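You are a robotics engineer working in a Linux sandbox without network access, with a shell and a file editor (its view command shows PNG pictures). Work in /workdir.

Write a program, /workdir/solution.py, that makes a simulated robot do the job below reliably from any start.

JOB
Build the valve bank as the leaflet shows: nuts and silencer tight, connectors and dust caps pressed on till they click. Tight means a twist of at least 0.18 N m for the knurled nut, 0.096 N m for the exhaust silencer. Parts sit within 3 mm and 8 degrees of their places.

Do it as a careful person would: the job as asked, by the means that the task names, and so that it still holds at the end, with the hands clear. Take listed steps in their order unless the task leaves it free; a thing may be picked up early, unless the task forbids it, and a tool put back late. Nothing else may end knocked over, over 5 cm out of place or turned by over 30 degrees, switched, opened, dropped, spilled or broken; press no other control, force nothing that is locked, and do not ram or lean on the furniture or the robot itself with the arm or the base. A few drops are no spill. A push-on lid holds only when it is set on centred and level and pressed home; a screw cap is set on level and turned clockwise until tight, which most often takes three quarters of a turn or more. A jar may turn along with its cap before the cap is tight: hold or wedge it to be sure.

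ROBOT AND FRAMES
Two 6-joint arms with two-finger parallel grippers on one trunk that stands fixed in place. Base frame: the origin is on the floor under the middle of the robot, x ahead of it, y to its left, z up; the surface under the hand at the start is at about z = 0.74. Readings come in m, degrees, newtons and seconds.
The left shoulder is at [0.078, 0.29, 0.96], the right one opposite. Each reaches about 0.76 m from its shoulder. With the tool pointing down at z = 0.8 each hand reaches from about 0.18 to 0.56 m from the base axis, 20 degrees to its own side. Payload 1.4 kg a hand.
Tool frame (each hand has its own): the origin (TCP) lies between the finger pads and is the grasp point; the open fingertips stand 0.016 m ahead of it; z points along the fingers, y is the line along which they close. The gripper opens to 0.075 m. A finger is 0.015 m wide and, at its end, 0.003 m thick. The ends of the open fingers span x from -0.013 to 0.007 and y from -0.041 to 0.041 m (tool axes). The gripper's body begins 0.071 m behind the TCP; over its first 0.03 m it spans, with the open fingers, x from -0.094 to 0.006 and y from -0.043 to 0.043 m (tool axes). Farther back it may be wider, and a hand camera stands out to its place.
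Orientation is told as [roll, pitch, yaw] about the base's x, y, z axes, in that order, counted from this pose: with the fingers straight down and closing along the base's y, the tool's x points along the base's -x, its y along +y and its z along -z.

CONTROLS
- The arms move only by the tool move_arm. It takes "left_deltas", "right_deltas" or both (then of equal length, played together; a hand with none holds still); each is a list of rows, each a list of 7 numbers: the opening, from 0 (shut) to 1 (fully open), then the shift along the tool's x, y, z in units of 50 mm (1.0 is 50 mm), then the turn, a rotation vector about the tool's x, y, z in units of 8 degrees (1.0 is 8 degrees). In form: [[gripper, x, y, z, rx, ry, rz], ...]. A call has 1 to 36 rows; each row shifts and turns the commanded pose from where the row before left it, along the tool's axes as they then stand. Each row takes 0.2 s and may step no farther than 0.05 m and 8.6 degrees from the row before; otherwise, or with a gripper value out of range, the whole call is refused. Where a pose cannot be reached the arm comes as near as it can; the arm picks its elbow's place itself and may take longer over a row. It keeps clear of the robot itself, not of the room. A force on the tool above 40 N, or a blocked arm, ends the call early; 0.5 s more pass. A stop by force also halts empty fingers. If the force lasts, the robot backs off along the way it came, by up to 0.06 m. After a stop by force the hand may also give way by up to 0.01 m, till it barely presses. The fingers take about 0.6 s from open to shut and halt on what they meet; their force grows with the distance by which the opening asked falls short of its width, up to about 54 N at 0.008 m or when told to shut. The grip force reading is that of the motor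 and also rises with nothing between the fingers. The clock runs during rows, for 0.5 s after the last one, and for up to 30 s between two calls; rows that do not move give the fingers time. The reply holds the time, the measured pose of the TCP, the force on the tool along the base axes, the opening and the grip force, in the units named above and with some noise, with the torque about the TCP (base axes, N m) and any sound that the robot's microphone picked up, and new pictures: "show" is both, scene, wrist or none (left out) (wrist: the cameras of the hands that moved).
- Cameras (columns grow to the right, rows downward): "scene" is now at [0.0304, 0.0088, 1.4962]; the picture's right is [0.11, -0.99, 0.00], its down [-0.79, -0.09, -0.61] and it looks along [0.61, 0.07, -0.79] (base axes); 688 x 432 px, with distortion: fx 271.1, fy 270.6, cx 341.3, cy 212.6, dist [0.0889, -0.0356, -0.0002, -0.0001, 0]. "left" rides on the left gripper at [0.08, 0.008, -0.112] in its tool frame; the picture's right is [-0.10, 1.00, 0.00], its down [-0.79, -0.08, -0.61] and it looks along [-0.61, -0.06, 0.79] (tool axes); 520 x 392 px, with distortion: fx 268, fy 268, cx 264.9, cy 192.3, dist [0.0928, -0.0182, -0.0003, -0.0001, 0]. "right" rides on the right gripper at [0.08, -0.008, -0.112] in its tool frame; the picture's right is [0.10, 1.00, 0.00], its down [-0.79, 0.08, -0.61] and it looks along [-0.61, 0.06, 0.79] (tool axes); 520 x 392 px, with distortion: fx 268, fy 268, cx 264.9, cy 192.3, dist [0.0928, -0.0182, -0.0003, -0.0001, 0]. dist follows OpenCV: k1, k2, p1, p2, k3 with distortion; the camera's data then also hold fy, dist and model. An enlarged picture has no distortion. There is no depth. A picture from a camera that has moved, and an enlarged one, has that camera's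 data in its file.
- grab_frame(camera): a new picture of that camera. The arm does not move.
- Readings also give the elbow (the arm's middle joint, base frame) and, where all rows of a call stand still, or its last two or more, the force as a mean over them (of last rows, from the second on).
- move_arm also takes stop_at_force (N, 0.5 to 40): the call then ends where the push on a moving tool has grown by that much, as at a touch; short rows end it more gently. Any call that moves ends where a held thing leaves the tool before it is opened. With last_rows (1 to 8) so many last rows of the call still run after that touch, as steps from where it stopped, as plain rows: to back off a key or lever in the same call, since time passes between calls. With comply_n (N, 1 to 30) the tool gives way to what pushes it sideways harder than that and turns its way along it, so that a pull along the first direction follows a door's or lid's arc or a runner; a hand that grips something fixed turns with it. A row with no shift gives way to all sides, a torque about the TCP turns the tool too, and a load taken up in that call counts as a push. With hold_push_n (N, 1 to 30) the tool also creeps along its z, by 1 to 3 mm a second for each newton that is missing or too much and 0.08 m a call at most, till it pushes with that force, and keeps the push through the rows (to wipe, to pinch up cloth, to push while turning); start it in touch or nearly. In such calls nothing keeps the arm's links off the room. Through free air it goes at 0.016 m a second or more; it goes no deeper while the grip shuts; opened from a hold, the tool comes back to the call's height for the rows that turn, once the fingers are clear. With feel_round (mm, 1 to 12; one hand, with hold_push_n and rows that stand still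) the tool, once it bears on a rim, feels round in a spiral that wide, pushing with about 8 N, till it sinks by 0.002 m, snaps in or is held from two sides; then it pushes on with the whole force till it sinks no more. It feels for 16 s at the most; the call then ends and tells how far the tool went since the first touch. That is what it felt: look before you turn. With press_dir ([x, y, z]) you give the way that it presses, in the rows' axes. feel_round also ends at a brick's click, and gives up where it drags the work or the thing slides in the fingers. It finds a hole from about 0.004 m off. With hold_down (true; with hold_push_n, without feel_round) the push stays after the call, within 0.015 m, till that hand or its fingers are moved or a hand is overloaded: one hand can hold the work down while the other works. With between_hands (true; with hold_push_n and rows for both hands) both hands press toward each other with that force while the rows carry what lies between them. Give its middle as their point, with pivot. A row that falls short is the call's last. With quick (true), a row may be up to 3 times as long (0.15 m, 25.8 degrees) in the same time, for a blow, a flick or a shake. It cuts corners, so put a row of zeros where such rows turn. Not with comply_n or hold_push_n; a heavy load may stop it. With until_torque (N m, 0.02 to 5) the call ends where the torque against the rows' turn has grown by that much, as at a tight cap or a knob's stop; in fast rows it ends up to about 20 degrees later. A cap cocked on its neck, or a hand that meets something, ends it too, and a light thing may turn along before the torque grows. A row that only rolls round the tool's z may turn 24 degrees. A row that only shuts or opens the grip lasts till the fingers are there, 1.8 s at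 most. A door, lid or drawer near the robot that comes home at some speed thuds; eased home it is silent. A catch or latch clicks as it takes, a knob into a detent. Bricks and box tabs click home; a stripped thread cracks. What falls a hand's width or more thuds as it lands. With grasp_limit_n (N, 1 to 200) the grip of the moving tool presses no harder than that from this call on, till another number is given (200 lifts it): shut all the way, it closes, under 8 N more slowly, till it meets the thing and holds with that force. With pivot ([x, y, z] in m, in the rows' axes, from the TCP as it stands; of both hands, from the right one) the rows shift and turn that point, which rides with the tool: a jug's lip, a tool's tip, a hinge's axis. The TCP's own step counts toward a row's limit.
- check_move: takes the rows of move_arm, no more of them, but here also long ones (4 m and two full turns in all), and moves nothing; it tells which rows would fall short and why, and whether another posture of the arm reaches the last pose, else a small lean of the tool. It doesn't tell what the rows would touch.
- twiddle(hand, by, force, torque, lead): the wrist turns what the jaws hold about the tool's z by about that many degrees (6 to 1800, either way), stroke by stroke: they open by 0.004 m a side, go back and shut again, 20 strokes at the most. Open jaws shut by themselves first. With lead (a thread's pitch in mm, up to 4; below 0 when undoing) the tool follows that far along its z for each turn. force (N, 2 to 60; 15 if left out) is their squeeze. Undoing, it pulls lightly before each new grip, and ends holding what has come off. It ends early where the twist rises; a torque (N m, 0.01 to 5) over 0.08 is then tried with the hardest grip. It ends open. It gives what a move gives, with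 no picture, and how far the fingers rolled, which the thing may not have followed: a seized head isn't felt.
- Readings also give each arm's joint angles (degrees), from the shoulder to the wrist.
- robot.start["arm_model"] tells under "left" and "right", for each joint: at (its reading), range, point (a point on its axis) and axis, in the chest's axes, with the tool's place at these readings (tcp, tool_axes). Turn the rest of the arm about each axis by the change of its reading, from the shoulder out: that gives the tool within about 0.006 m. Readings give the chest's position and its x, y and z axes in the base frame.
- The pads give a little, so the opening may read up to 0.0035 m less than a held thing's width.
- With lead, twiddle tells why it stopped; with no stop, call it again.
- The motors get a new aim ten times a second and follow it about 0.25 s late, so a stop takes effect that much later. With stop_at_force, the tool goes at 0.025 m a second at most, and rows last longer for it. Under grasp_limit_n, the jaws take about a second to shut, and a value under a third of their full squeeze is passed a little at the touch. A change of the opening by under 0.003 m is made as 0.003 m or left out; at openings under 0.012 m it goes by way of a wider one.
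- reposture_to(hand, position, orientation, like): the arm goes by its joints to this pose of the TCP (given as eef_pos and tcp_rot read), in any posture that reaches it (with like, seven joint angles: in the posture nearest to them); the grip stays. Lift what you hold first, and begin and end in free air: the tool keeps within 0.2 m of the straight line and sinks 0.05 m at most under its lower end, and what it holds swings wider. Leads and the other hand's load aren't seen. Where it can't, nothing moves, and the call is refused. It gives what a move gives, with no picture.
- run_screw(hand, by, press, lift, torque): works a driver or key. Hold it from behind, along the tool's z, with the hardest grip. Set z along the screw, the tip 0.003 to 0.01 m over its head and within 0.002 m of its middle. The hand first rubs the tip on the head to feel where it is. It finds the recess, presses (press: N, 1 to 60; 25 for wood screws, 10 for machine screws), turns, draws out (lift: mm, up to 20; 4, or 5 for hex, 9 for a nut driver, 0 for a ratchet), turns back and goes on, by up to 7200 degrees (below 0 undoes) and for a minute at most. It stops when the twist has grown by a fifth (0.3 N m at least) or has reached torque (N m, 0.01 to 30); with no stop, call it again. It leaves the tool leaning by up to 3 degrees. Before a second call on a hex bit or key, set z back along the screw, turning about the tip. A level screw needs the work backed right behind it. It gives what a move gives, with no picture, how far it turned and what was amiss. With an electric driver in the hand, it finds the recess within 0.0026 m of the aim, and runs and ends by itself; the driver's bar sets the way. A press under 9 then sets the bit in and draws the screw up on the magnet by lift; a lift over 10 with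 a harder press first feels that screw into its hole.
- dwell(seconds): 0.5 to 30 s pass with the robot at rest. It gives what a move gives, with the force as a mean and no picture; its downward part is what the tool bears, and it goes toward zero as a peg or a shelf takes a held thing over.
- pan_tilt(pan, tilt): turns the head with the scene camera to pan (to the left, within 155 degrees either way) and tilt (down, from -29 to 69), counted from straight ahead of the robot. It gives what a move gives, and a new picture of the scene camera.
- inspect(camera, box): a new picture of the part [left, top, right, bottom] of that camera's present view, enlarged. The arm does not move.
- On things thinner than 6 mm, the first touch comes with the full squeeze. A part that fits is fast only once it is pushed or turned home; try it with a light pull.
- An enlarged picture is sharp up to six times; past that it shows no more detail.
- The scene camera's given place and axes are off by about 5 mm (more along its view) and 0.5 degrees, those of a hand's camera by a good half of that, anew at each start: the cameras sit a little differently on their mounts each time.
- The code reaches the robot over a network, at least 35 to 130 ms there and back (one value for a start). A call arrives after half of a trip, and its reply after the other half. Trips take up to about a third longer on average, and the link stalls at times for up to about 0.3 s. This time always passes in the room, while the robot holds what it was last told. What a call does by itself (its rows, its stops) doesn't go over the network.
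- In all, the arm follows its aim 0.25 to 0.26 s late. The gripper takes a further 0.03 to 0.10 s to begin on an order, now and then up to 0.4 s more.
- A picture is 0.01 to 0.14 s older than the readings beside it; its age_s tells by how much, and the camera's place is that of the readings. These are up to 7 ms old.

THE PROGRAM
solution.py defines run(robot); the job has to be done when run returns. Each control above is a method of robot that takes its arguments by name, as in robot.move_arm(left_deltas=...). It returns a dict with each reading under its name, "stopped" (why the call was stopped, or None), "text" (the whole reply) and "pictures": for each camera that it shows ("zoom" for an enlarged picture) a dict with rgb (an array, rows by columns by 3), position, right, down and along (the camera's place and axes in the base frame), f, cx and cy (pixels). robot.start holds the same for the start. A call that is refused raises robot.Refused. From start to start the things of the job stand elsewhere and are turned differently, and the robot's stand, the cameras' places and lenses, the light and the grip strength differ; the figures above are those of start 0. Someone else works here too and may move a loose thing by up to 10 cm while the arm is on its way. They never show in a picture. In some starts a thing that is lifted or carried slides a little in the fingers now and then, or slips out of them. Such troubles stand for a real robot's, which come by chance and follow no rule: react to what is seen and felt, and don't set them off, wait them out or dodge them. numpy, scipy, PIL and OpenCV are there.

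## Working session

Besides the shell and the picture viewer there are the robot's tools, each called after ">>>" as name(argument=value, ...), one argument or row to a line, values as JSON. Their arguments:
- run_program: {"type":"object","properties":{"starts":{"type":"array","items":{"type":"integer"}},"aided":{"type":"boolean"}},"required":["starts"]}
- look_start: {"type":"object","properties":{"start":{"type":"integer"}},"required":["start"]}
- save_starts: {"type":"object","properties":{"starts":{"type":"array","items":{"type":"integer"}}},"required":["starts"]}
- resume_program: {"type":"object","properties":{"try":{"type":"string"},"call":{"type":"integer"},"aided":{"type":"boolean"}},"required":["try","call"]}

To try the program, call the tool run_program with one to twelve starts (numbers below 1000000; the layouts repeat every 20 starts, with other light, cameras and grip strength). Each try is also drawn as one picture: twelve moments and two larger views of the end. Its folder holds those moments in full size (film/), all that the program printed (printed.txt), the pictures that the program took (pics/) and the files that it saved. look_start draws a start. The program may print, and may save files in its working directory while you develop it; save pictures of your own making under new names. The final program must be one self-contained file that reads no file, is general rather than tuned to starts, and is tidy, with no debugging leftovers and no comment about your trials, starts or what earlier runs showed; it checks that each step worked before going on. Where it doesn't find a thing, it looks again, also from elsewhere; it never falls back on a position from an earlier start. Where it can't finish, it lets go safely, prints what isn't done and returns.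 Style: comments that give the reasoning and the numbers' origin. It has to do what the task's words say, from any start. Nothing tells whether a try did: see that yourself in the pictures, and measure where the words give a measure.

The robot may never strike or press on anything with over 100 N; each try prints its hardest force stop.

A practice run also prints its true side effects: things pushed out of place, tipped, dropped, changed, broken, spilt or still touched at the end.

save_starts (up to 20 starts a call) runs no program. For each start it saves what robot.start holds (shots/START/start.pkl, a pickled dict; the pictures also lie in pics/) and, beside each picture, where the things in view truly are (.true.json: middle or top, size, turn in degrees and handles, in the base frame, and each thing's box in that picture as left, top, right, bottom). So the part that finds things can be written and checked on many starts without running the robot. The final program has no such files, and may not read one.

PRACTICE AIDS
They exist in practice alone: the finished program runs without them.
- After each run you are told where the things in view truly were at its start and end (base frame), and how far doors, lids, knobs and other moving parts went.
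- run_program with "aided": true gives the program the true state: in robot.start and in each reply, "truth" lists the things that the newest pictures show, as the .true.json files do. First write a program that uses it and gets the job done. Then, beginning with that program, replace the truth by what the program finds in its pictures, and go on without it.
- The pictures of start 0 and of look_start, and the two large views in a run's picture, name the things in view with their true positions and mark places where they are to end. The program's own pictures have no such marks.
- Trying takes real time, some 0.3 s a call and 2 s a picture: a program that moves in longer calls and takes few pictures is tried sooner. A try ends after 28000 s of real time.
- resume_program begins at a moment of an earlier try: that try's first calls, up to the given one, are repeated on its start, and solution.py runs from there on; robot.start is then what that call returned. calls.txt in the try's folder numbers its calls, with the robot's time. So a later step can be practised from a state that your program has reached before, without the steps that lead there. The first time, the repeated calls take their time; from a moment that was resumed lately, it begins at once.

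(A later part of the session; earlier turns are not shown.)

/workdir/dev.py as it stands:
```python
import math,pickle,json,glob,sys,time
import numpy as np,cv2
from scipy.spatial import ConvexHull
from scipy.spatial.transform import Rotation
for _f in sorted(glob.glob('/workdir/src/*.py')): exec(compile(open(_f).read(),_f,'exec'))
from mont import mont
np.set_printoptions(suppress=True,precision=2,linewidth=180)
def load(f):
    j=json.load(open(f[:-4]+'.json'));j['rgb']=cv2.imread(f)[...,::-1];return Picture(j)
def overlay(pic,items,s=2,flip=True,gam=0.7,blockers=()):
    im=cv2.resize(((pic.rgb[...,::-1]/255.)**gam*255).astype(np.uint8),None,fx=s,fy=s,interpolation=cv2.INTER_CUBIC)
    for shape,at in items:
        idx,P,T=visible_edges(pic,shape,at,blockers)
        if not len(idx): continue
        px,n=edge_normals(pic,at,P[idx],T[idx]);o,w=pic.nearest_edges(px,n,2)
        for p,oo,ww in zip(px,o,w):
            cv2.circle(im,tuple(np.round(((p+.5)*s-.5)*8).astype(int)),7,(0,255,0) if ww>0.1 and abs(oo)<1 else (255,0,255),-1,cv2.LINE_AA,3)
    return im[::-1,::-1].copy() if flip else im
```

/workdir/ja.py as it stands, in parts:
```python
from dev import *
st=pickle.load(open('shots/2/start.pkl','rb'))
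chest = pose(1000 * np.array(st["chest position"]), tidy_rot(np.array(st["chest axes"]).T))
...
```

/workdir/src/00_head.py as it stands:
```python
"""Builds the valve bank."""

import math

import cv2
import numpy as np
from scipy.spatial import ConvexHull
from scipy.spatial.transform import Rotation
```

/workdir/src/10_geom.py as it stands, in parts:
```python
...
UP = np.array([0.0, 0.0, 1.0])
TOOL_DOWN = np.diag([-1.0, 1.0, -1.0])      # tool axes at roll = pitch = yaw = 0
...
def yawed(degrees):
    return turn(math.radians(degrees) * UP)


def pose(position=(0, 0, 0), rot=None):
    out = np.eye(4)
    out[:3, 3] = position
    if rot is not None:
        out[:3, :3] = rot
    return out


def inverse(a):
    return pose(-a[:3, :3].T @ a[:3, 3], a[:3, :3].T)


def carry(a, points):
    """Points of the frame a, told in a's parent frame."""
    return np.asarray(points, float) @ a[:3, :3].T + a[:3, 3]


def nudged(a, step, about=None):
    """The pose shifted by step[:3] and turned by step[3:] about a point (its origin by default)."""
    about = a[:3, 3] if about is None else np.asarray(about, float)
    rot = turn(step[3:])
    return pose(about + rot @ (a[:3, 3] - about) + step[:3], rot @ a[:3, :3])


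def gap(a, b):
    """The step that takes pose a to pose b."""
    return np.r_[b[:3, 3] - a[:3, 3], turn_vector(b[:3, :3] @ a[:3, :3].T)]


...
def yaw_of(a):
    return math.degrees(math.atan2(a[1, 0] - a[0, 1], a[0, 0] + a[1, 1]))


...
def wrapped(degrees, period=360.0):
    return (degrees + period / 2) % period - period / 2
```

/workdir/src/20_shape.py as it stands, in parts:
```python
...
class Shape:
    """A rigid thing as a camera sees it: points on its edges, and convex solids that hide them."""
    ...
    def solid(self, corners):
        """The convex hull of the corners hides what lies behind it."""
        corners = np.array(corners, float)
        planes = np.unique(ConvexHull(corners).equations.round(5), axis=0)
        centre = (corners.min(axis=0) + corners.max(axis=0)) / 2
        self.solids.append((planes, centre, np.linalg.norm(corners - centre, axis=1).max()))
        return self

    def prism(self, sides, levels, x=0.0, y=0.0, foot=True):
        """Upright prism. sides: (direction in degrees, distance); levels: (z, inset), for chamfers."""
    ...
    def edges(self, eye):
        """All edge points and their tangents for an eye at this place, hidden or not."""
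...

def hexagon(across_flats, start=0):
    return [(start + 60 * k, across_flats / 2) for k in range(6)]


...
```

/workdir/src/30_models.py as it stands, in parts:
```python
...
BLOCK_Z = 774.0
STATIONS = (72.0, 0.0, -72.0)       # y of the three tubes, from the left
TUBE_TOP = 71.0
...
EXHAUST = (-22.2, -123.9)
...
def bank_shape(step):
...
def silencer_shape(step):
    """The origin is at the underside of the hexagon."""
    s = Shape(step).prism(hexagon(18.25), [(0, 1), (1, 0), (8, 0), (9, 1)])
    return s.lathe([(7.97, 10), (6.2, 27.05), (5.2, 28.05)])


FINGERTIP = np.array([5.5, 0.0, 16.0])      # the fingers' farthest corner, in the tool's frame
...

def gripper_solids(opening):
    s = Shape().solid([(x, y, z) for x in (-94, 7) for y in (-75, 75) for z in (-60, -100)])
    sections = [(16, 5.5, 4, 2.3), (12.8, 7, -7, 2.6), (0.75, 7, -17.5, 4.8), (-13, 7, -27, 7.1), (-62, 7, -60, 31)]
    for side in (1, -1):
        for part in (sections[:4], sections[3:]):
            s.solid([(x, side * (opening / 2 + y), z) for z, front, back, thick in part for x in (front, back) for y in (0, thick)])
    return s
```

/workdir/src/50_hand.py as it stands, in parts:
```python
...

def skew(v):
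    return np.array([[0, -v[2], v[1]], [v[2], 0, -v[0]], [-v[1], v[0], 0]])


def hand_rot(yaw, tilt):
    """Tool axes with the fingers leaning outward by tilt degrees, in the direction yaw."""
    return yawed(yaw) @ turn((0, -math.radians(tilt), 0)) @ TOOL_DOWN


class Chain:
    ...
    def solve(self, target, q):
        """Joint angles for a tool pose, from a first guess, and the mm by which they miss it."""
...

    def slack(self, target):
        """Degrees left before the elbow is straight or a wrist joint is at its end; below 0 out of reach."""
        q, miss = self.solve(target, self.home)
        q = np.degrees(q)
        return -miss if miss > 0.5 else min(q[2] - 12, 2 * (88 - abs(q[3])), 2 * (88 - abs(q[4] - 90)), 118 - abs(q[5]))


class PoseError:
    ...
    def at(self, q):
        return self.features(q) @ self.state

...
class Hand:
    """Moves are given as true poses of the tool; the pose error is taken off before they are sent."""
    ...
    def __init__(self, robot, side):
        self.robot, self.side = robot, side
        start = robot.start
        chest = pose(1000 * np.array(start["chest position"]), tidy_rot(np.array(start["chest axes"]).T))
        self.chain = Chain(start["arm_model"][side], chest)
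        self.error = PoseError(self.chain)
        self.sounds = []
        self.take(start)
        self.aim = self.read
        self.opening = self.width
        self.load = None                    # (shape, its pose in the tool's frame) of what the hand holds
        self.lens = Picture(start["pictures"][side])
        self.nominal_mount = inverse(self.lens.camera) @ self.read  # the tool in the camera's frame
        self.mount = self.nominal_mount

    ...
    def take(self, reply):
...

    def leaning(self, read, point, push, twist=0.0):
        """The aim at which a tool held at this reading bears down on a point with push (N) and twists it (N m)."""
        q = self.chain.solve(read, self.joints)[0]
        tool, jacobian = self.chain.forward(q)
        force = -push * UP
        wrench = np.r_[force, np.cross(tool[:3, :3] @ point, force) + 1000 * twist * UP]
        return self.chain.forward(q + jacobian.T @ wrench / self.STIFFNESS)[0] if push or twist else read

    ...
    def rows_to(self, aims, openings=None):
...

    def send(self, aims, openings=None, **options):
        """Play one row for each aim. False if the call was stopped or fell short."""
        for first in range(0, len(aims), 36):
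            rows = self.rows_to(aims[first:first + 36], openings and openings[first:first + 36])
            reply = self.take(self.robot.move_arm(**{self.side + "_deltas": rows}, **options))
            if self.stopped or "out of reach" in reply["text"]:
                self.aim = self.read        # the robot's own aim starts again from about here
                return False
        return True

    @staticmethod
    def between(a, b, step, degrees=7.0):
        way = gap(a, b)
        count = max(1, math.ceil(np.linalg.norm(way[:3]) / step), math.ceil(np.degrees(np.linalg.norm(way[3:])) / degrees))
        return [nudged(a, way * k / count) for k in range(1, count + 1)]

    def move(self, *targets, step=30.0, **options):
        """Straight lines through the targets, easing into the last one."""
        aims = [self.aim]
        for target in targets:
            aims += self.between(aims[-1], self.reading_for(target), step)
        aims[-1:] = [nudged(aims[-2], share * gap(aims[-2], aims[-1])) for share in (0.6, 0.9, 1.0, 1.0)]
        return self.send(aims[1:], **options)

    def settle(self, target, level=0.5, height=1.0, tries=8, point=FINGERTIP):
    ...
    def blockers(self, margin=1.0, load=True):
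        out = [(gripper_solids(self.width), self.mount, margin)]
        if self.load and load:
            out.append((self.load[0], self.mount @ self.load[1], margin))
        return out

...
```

```bash
cd /workdir && grep -n "" runs/017_start2/log.txt | sed -n '12,42p' | cut -c1-190; tail -22 runs/017_start2/log.txt | cut -c1-190; python3 - <<'E'
import pickle
f=open('/workdir/runs/017_start2/calls.pkl','rb')
for i in range(40): r=pickle.load(f)
while r[1]!='move_arm': r=pickle.load(f)
print(r[3])
E
```

```text
12:    z12.2 push 0.0 [-0.41 -0.39 14.85] [-2.  -2.3  0.2]
13:    z10.7 push 0.0 [-0.71 -0.54 13.61] [ 1.3 -0.1 -0.1]
14:    z9.2 push 0.0 [-0.1  -0.16 13.29] [-1.7 -2.5 -0.3]
15:    z8.3 push 0.0 [-0.15 -0.09 11.24] [-1.7 -2.3  0. ]
16:    z6.8 push 0.0 [ 0.55  0.24 11.34] [-0.8 -1.   0. ]
17:    z6.3 push 0.7 [0.06 1.03 8.6 ] [1.3 1.5 1.3]
18:    z6.3 push 0.7 [0.07 1.21 8.06] [ 0.  -0.2  0.8]
19:    z6.3 push 0.7 [-0.35  1.24  7.64] [-1.3 -0.5  0.7]
20:    z6.3 push 0.7 [-0.37  1.31  7.75] [-0.4  1.2  0.5]
21:    z6.3 push 0.7 [-0.24  0.53  7.64] [-0.3  0.4  0.4]
22:    z4.8 push 0.7 [-0.1   0.61  7.35] [0.4 0.1 1.3]
23:    z3.3 push 0.7 [-0.24  0.4   6.08] [ 0.1 -0.1  0.9]
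24: inhand p7 0.97 246 [ 0.11  0.07 -0.08 -0.01 -0.03 -0.  ] tool frame [ 5.75  0.2  18.86] sd [0.06 0.05 0.33 0.24 2.66 1.38]
25:   press 3 [48] [-0.1   0.97  1.49] lean 0.3 yaw 0.5 aim-read [ -7.78  -8.16 -10.03  -1.98   1.96  -0.08] F [-1.1 -1.4  0.8] [ 0.03 -0.07  0.01] w 17.2
26:   press 6 [49] [0.67 1.57 1.95] lean 0.5 yaw 0.5 aim-read [-17.09 -16.73 -27.95  -4.1    4.36  -0.03] F [-0.2 -0.9  4.9] [ 0.01  0.02 -0.03] w 17.2
27:   press 10 [50] [1.46 2.2  2.31] lean 0.7 yaw 0.6 aim-read [-29.87 -27.68 -45.62  -6.76   7.23   0.14] F [-0.8  0.3  8.9] [-0.04 -0.02 -0.01] w 17.2
28:   press 14 [51] [1.73 2.41 2.25] lean 0.7 yaw 0.7 aim-read [-42.19 -39.49 -61.58  -9.19  10.04   0.07] F [-0.3  0.5 12.3] [-0.02  0.   -0.02] w 17.2
29:   [52] heard: snap
30:   press 18 [52] [ 2.43  2.86 -0.03] lean 1.0 yaw 0.7 aim-read [-55.13 -51.85 -74.18 -12.07  13.1    0.23] F [ 0.6  2.2 15.9] [-0.03 -0.02  0.01] w 17.2
31:   press 22 [53] [ 1.83  2.75 -3.79] lean 1.0 yaw 0.7 aim-read [-68.35 -64.09 -86.07 -14.41  15.72   0.25] F [ 0.7  1.2 19.7] [ 0.14 -0.28 -0.01] w 17.2
32:   press 26 [54] [ 2.54  2.96 -4.55] lean 1.2 yaw 0.7 aim-read [ -82.74  -77.39 -100.05  -17.04   18.59    0.33] F [-0.8  0.6 25. ] [ 0.24 -0.47 -0.1 ] w 17.2
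33: inhand p8 0.96 226 [ 0.3   0.12  4.54 -0.03 -0.05 -0.  ] tool frame [ 3.49  0.24 14.91] sd [0.1  0.04 0.37 0.24 2.66 1.39]
34:   press 1 [56] [-0.08  0.63 -0.47] lean 0.7 yaw 0.4 aim-read [ -8.66  -5.25 -12.74  -1.58   2.26   0.37] F [-4.2 -3.4  2.8] [ 0.37 -0.77 -0.16] w 17.2
35: see p9 True 0.81 662 [ 0.17  0.36  0.28  0.02 -0.04  0.03]
36:CHECK p10 0.94 391 [0.22 0.07 0.14] lean 0.2 yaw -2.2
37:CHECKPOINT cap 62
38: part p11 0.19 484 None
39: part p12 0.14 402 None
40:  settle 12 [-3.71 -0.21 -3.75]
41: width 0.0 19.8 [-2.7  2.7  9.9]
42: width 0.0 [-0.1 -0.2 -0.8]
 inhand p40 0.94 321 [ 0.04  0.05 -0.03 -0.01 -0.03  0.  ] tool frame [ 6.01  0.23 18.73] sd [0.05 0.03 0.28 0.22 2.91 0.65]
CHECKPOINT nut0 206
    z15.6 push 0.0 [-1.07 -1.42 17.9 ] [ 0.1 -0.3  0.7]
    z14.1 push 0.0 [-0.34  0.77 15.54] [ 0.5  0.2 -0.3]
    z12.6 push 0.0 [-0.49  1.6  14.61] [-0.5 -0.8  1.1]
    z12.6 push 0.0 [-0.93  2.32 12.37] [-3.3 -0.6 -0.2]
    z12.6 push 0.0 [-0.1   1.03 12.56] [-0.6 -0.5 -0.2]
    z12.6 push 0.0 [ 0.01  0.99 12.45] [-1.9 -1.9 -0.3]
    z12.6 push 0.0 [-0.27 -0.09 11.91] [-2.2 -0.7 -0.6]
    z11.1 push 0.0 [-0.2  -0.41 11.82] [-2.   0.3  1.2]
    z9.6 push 0.0 [ 0.37 -0.69 11.73] [-0.4 -1.8  0.9]
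    z9.6 push 0.0 [ 0.45 -0.77 11.72] [-2.8 -1.4 -0.1]
    z9.6 push 0.0 [ 0.55 -0.94 11.72] [0.9 0.4 0.1]
    z9.6 push 0.0 [ 0.49 -0.97 11.72] [1.2 0.2 1. ]
    z9.6 push 0.0 [0.25 0.26 9.78] [ 0.6 -0.1  0.3]
    z8.1 push 0.0 [-0.1   0.45  8.63] [1.1 0.6 0.2]
    z6.6 push 0.0 [0.05 0.24 8.43] [ 0.6 -0.5  1. ]
    z5.1 push 0.0 [-0.2  0.3  7.6] [-0.4 -0.4  1.4]
 inhand p41 0.95 317 [-0.08 -0.21 -0.09  0.19 -0.37 -0.  ] tool frame [ 6.24  0.19 18.66] sd [0.05 0.03 0.28 0.21 2.91 0.67]
 see p42 True 0.6 291 [ 0.17  0.22  0.01  0.03 -0.02  0.03]
    [224] [-0.13  0.22  7.52] lean 0.1 yaw 0.0 aim-read [ 1.    1.85 -2.26  0.15 -0.48  0.09] F [-0.4 -0.4  1.4] [ 0.01  0.02 -0.01] w 25.0
CHECKPOINT nut 224
{'stopped': None, 'text': "clock: 82.3\nleft_eef_pos: [0.4282, 0.2995, 0.9161]\nleft_tcp_rot: [-2.6, -16.0, 4.4]\nleft_contact_force: [-0.2, -0.3, 0.3]\nleft_mean force: [1.05, 0.11, -0.1]\nleft_ft_torque: [0.04, -0.04, 0.04]\nleft_grip_width: 0.075\nleft_grip_force: 0.0\nleft_joint angles: [-1.1, 17.0, 0.0, 99.1, 47.8, 88.3, 3.1]\nleft_elbow: [0.157, 0.3018, 1.213]\nright_eef_pos: [0.4534, 0.0684, 0.8034]\nright_tcp_rot: [1.4, -27.5, 27.7]\nright_contact_force: [-0.5, 0.1, 0.5]\nright_mean force: [-0.57, -0.95, -0.04]\nright_ft_torque: [0.04, 0.0, 0.01]\nright_grip_width: 0.0302\nright_grip_force: 0.1\nright_joint angles: [43.8, 52.7, 0.0, 70.3, 30.1, 96.0, 14.3]\nright_elbow: [0.2259, -0.141, 1.12]\nright joints allow a turn about the tool's z of: [100.0, -130.0]\nchest position: [-0.0001, 0.0, 0.96]\nchest axes: [[1.0, 0.0, 0.0], [0.0, 1.0, 0.0], [0.0, 0.0, 1.0]]\nhead pan, tilt: [1.3, 56.3]", 'clock': 82.3, 'left_eef_pos': [0.4282, 0.2995, 0.9161], 'left_tcp_rot': [-2.6, -16.0, 4.4], 'left_contact_force': [-0.2, -0.3, 0.3], 'left_mean force': [1.05, 0.11, -0.1], 'left_ft_torque':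 [0.04, -0.04, 0.04], 'left_grip_width': 0.075, 'left_grip_force': 0.0, 'left_joint angles': [-1.1, 17.0, 0.0, 99.1, 47.8, 88.3, 3.1], 'left_elbow': [0.157, 0.3018, 1.213], 'right_eef_pos': [0.4534, 0.0684, 0.8034], 'right_tcp_rot': [1.4, -27.5, 27.7], 'right_contact_force': [-0.5, 0.1, 0.5], 'right_mean force': [-0.57, -0.95, -0.04], 'right_ft_torque': [0.04, 0.0, 0.01], 'right_grip_width': 0.0302, 'right_grip_force': 0.1, 'right_joint angles': [43.8, 52.7, 0.0, 70.3, 30.1, 96.0, 14.3], 'right_elbow': [0.2259, -0.141, 1.12], "right joints allow a turn about the tool's z of": [100.0, -130.0], 'chest position': [-0.0001, 0.0, 0.96], 'chest axes': [[1.0, 0.0, 0.0], [0.0, 1.0, 0.0], [0.0, 0.0, 1.0]], 'head pan, tilt': [1.3, 56.3]}
```

```bash
cd /workdir && python3 - <<'E'
s=open('src/10_geom.py').read()
s=s.replace('''def gap(a, b):''','''def raised(a, height):
    return pose(a[:3, 3] + height * UP, a[:3, :3])


def spun(a, degrees):
    """The pose turned about its own z."""
    return a @ pose(rot=yawed(degrees))


def gap(a, b):''')
open('src/10_geom.py','w').write(s)

s=open('src/20_shape.py').read()
s=s.replace('''

def hexagon(''','''
    def touches(self, points, margin):
        """Whether any of the points comes within about margin of a solid."""
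        return any(((points @ planes[:, :3].T + planes[:, 3]).max(axis=1) < margin).any() for planes, _, _ in self.solids)


def hexagon(''')
open('src/20_shape.py','w').write(s)

s=open('src/30_models.py').read()
s=s.replace('''    """The origin is at the underside of the hexagon."""
    s = Shape(step).prism(hexagon(18.25), [(0, 1), (1, 0), (8, 0), (9, 1)])''','''    """The origin is at the underside of the hexagon, two of whose flats face along y; the stub is left out."""
    s = Shape(step).prism(hexagon(18.25, 30), [(0, 1), (1, 0), (8, 0), (9, 1)])''')
s=s.replace('''def gripper_solids(opening):
    s = Shape().solid([(x, y, z) for x in (-94, 7) for y in (-75, 75) for z in (-60, -100)])
''','''@functools.lru_cache(maxsize=None)
def gripper_solids(opening, with_camera=False):
    s = Shape().solid([(x, y, z) for x in (-94, 7) for y in (-75, 75) for z in (-60, -100)])
    if with_camera:
        s.solid([(x, y, z) for x in (0, 105) for y in (-32, 32) for z in (-95, -140)])
''')
open('src/30_models.py','w').write(s)
s=open('src/00_head.py').read()
s=s.replace('import math','import functools\nimport math')
open('src/00_head.py','w').write(s)

s=open('src/50_hand.py').read()
s=s.replace('''def skew(v):''','''class Mishap(Exception):
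    """A step went wrong in a way that another try may mend."""


def skew(v):''')
a=s.index('    def send(self');b=s.index('    @staticmethod\n    def between')
s=s[:a]+'''    def send(self, aims, openings=None, **options):
        """Play one row for each aim."""
        for first in range(0, len(aims), 36):
            rows = self.rows_to(aims[first:first + 36], openings and openings[first:first + 36])
            reply = self.take(self.robot.move_arm(**{self.side + "_deltas": rows}, **options))
            self.sounds += [reply["heard"]] if reply.get("heard") else []
            if self.stopped or "out of reach" in reply["text"]:
                self.aim, self.aim_known = self.read, False     # the robot's own aim starts again from about here
                raise Mishap(self.stopped or "a pose was out of reach")

    def renew_aim(self):
        """Rows are steps from the robot's aim, which is lost after a stop; reposture_to sets it anew. In free air only."""
        if not self.aim_known:
            aim, key = self.aim, self.side + "_joint angles"
            angles = Rotation.from_matrix(aim[:3, :3] @ TOOL_DOWN).as_euler("xyz", degrees=True)
            self.take(self.robot.reposture_to(hand=self.side, position=(aim[:3, 3] / 1000).tolist(),
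                                              orientation=angles.tolist(), like=list(self.reply[key])))
            self.aim_known = True

'''+s[b:]
s=s.replace("        self.aim = self.read\n        self.opening = self.width\n","        self.aim, self.aim_known = self.read, True\n        self.opening = self.width\n")
s=s.replace("        return self.send(aims[1:], **options)\n","        self.send(aims[1:], **options)\n")
s=s.replace("        out = [(gripper_solids(self.width), self.mount, margin)]\n        if self.load and load:\n            out.append((self.load[0], self.mount @ self.load[1], margin))",
"        out = [(gripper_solids(round(self.width)), self.mount, margin)]\n        if self.load and load:\n            out.append((self.load.kind.rough, self.mount @ self.load.at, margin))")
s=s.replace("# (shape, its pose in the tool's frame) of what the hand holds","# the Part that the hand holds, in the tool's frame")
s=s.replace('''    def leaning(self''','''    def slack(self, target):
        q = self.chain.solve(target, self.chain.home)[0]
        return self.chain.slack(nudged(target, -self.error.at(q)), q)

    def leaning(self''')
s=s.replace('''    def slack(self, target):
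        """Degrees left before the elbow is straight or a wrist joint is at its end; below 0 out of reach."""
        q, miss = self.solve(target, self.home)''','''    def slack(self, target, q):
        """Degrees left before the elbow is straight or a wrist joint is at its end; below 0 out of reach."""
        q, miss = self.solve(target, q)''')
open('src/50_hand.py','w').write(s)
E
cat > src/55_plan.py <<'E'
# ---------------------------------------------------------------- choosing how to hold a part
# With the fingers straight down the arms don't reach the bank, so they lean outward. A part keeps
# its lean in the fingers from the board to its seat, so one tilt has to suit both places.

TILTS = range(15, 55, 5)
CLEAR_Z = BLOCK_Z + TUBE_TOP        # the highest things on the bank


def grasp(kind, tilt):
    """The tool's pose in the frame of a part that it grips across y."""
    rot = hand_rot(0, tilt)
    return pose(kind.hold - rot @ FINGERTIP, rot)


def variants(kind, at):
    """The poses that this one can't be told from."""
    return [spun(at, yaw) for yaw in range(0, 360, kind.period or 10)]


def awkwardness(hand, tool, rise, opening, obstacles):
    """0 for a tool pose that is reached with ease, as is the pose rise above it; infinite if out of the question."""
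    near = obstacles[np.linalg.norm(obstacles - tool[:3, 3], axis=1) < 190]
    body = gripper_solids(round(opening), True)
    if any(body.touches(carry(inverse(raised(tool, height)), near), 2.5) for height in (0, rise / 4, rise / 2)):
        return math.inf
    slack = min(hand.slack(tool), hand.slack(raised(tool, rise)))
    return max(0.0, 28 - slack) ** 2 / 30 if slack > 4 else math.inf


def best_variant(hand, kind, at, tilt, rise, opening, obstacles, liked_yaw):
    """The variant of a part's pose that is easiest to hold at this tilt, as (cost, pose)."""
    best = (math.inf, at)
    for option in sorted(variants(kind, at), key=lambda option: abs(wrapped(yaw_of(option) - liked_yaw))):
        cost = 0.05 * abs(wrapped(yaw_of(option) - liked_yaw))
        if cost < min(best[0], 7):
            cost += awkwardness(hand, option @ grasp(kind, tilt), rise, opening, obstacles)
            best = min(best, (cost, option), key=lambda entry: entry[0])
    return best


def best_stroke(hand, kind, seat, opening, obstacles):
    """The longest easy clockwise stroke about a seat, as (tilt, first yaw, last yaw)."""
    best = (-math.inf, None)
    for tilt in TILTS:
        first = None
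        for yaw in range(120, -130, -10):
            tool = pose(seat[:3, 3], yawed(yaw)) @ grasp(kind, tilt)
            if awkwardness(hand, tool, 10, opening, obstacles) > 5:
                first = None
                continue
            first = yaw if first is None else first
            merit = min(first - yaw, 140) - 1.5 * tilt - 0.1 * abs(min(first, yaw + 140) + yaw)
            best = max(best, (merit, (tilt, min(first, yaw + 140), yaw)), key=lambda entry: entry[0])
    if best[1] is None:
        raise Mishap("there is no room to turn it")
    return best[1]
E
cat > t21.py <<'E'
from dev import *
import functools
class Rb: pass
r=Rb();r.start=pickle.load(open('shots/2/start.pkl','rb'))
H={s:Hand(r,s) for s in('left','right')};W=pose([505,0,774])
def pts(sh,at): return carry(at,sh.edges(np.array([-500,0,500.]))[0])
O=[pts(bank_shape(2),W)]
def test(name,side,kind,seat,op,liked=0):
    h=H[side];ob=np.vstack(O);t=time.time();out=[]
    for tilt in TILTS:
        c,p=best_variant(h,kind,seat,tilt,CLEAR_Z+10-seat[2,3],kind.width+op,ob,liked);out.append('%d:%.1f/%.0f'%(tilt,c,yaw_of(p)))
    print(name,side,*out,'%.1fs'%(time.time()-t))
    if kind in(NUT,SILENCER):
        for s in H:
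            t=time.time()
            try: print('   stroke',s,best_stroke(H[s],kind,seat,kind.width+12,ob),'%.1fs'%(time.time()-t))
            except Mishap: pass
    O.append(pts(kind.rough,seat))
test('sil','right',SILENCER,W@pose((*EXHAUST,0)),12)
for y in STATIONS: test('cap','right',CAP,W@pose((-37,y,5)),10)
for y in STATIONS: test('spacer','left',SPACER,W@pose((0,y,0)),6)
for y in STATIONS: test('coil','left',COILS[0],W@pose((0,y,9)),10)
for y in STATIONS: test('ring','left',RING,W@pose((0,y,51)),10)
for y in STATIONS: test('nut','right',NUT,W@pose((0,y,59)),10,30)
for y in STATIONS: test('conn','right',CONNECTOR,W@pose((37,y,39)),10)
E
sed -i 's/^import math,pickle/import functools,math,pickle/' dev.py; python3 t21.py
```

```text
sil right 15:0.0/0 20:0.0/0 25:0.0/0 30:0.0/0 35:0.0/0 40:0.0/0 45:0.0/0 50:0.0/0 0.1s
   stroke left (35, 0, -50) 5.0s
   stroke right (15, 70, -70) 1.4s
cap right 15:inf/0 20:11.9/30 25:0.5/10 30:0.0/0 35:0.0/0 40:0.0/0 45:0.0/0 50:0.0/0 0.4s
cap right 15:0.0/0 20:0.0/0 25:0.0/0 30:0.0/0 35:0.0/0 40:0.0/0 45:0.0/0 50:0.0/0 0.1s
cap right 15:0.0/0 20:0.0/0 25:0.0/0 30:0.0/0 35:0.0/0 40:0.0/0 45:0.0/0 50:0.0/0 0.1s
spacer left 15:3.0/-60 20:3.5/-70 25:3.5/-70 30:4.0/-80 35:4.5/-90 40:4.5/-90 45:0.0/0 50:0.0/0 0.1s
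spacer left 15:inf/0 20:4.1/-70 25:3.5/-70 30:4.0/-80 35:4.5/-90 40:4.5/-90 45:0.0/0 50:0.0/0 0.6s
spacer left 15:inf/0 20:inf/0 25:inf/0 30:inf/0 35:inf/0 40:inf/0 45:0.0/0 50:0.0/0 1.6s
coil left 15:0.0/0 20:0.0/0 25:0.0/0 30:0.0/0 35:0.0/0 40:0.0/0 45:0.0/0 50:0.0/0 0.1s
coil left 15:inf/0 20:inf/0 25:0.0/0 30:0.0/0 35:0.0/0 40:0.0/0 45:0.0/0 50:0.0/0 0.1s
coil left 15:inf/0 20:inf/0 25:inf/0 30:inf/0 35:1.2/0 40:0.0/0 45:0.0/0 50:0.0/0 0.2s
ring left 15:inf/0 20:inf/0 25:inf/0 30:inf/0 35:inf/0 40:inf/0 45:inf/0 50:inf/0 0.3s
ring left 15:inf/0 20:inf/0 25:inf/0 30:inf/0 35:inf/0 40:inf/0 45:inf/0 50:inf/0 0.3s
ring left 15:inf/0 20:inf/0 25:inf/0 30:inf/0 35:inf/0 40:inf/0 45:inf/0 50:inf/0 0.4s
nut right 15:inf/0 20:inf/0 25:inf/0 30:0.0/30 35:0.0/30 40:0.0/30 45:0.0/30 50:0.0/30 3.5s
   stroke left (15, 60, -80) 3.9s
   stroke right (35, 90, -10) 6.6s
nut right 15:inf/0 20:0.0/30 25:0.0/30 30:0.0/30 35:0.0/30 40:0.0/30 45:0.0/30 50:0.0/30 1.2s
   stroke left (30, 30, -100) 5.8s
   stroke right (30, 100, -30) 5.9s
nut right 15:0.0/30 20:0.0/30 25:0.0/30 30:0.0/30 35:0.0/30 40:0.0/30 45:0.0/30 50:0.0/30 0.1s
   stroke left (35, 10, -90) 7.1s
   stroke right (15, 80, -60) 4.0s
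conn right 15:inf/0 20:inf/0 25:inf/0 30:inf/0 35:inf/0 40:3.3/0 45:0.0/0 50:0.0/0 0.2s
conn right 15:inf/0 20:inf/0 25:inf/0 30:0.0/0 35:0.0/0 40:0.0/0 45:0.0/0 50:0.0/0 0.2s
conn right 15:inf/0 20:0.3/0 25:0.0/0 30:0.0/0 35:0.0/0 40:0.0/0 45:0.0/0 50:0.0/0 0.1s
```

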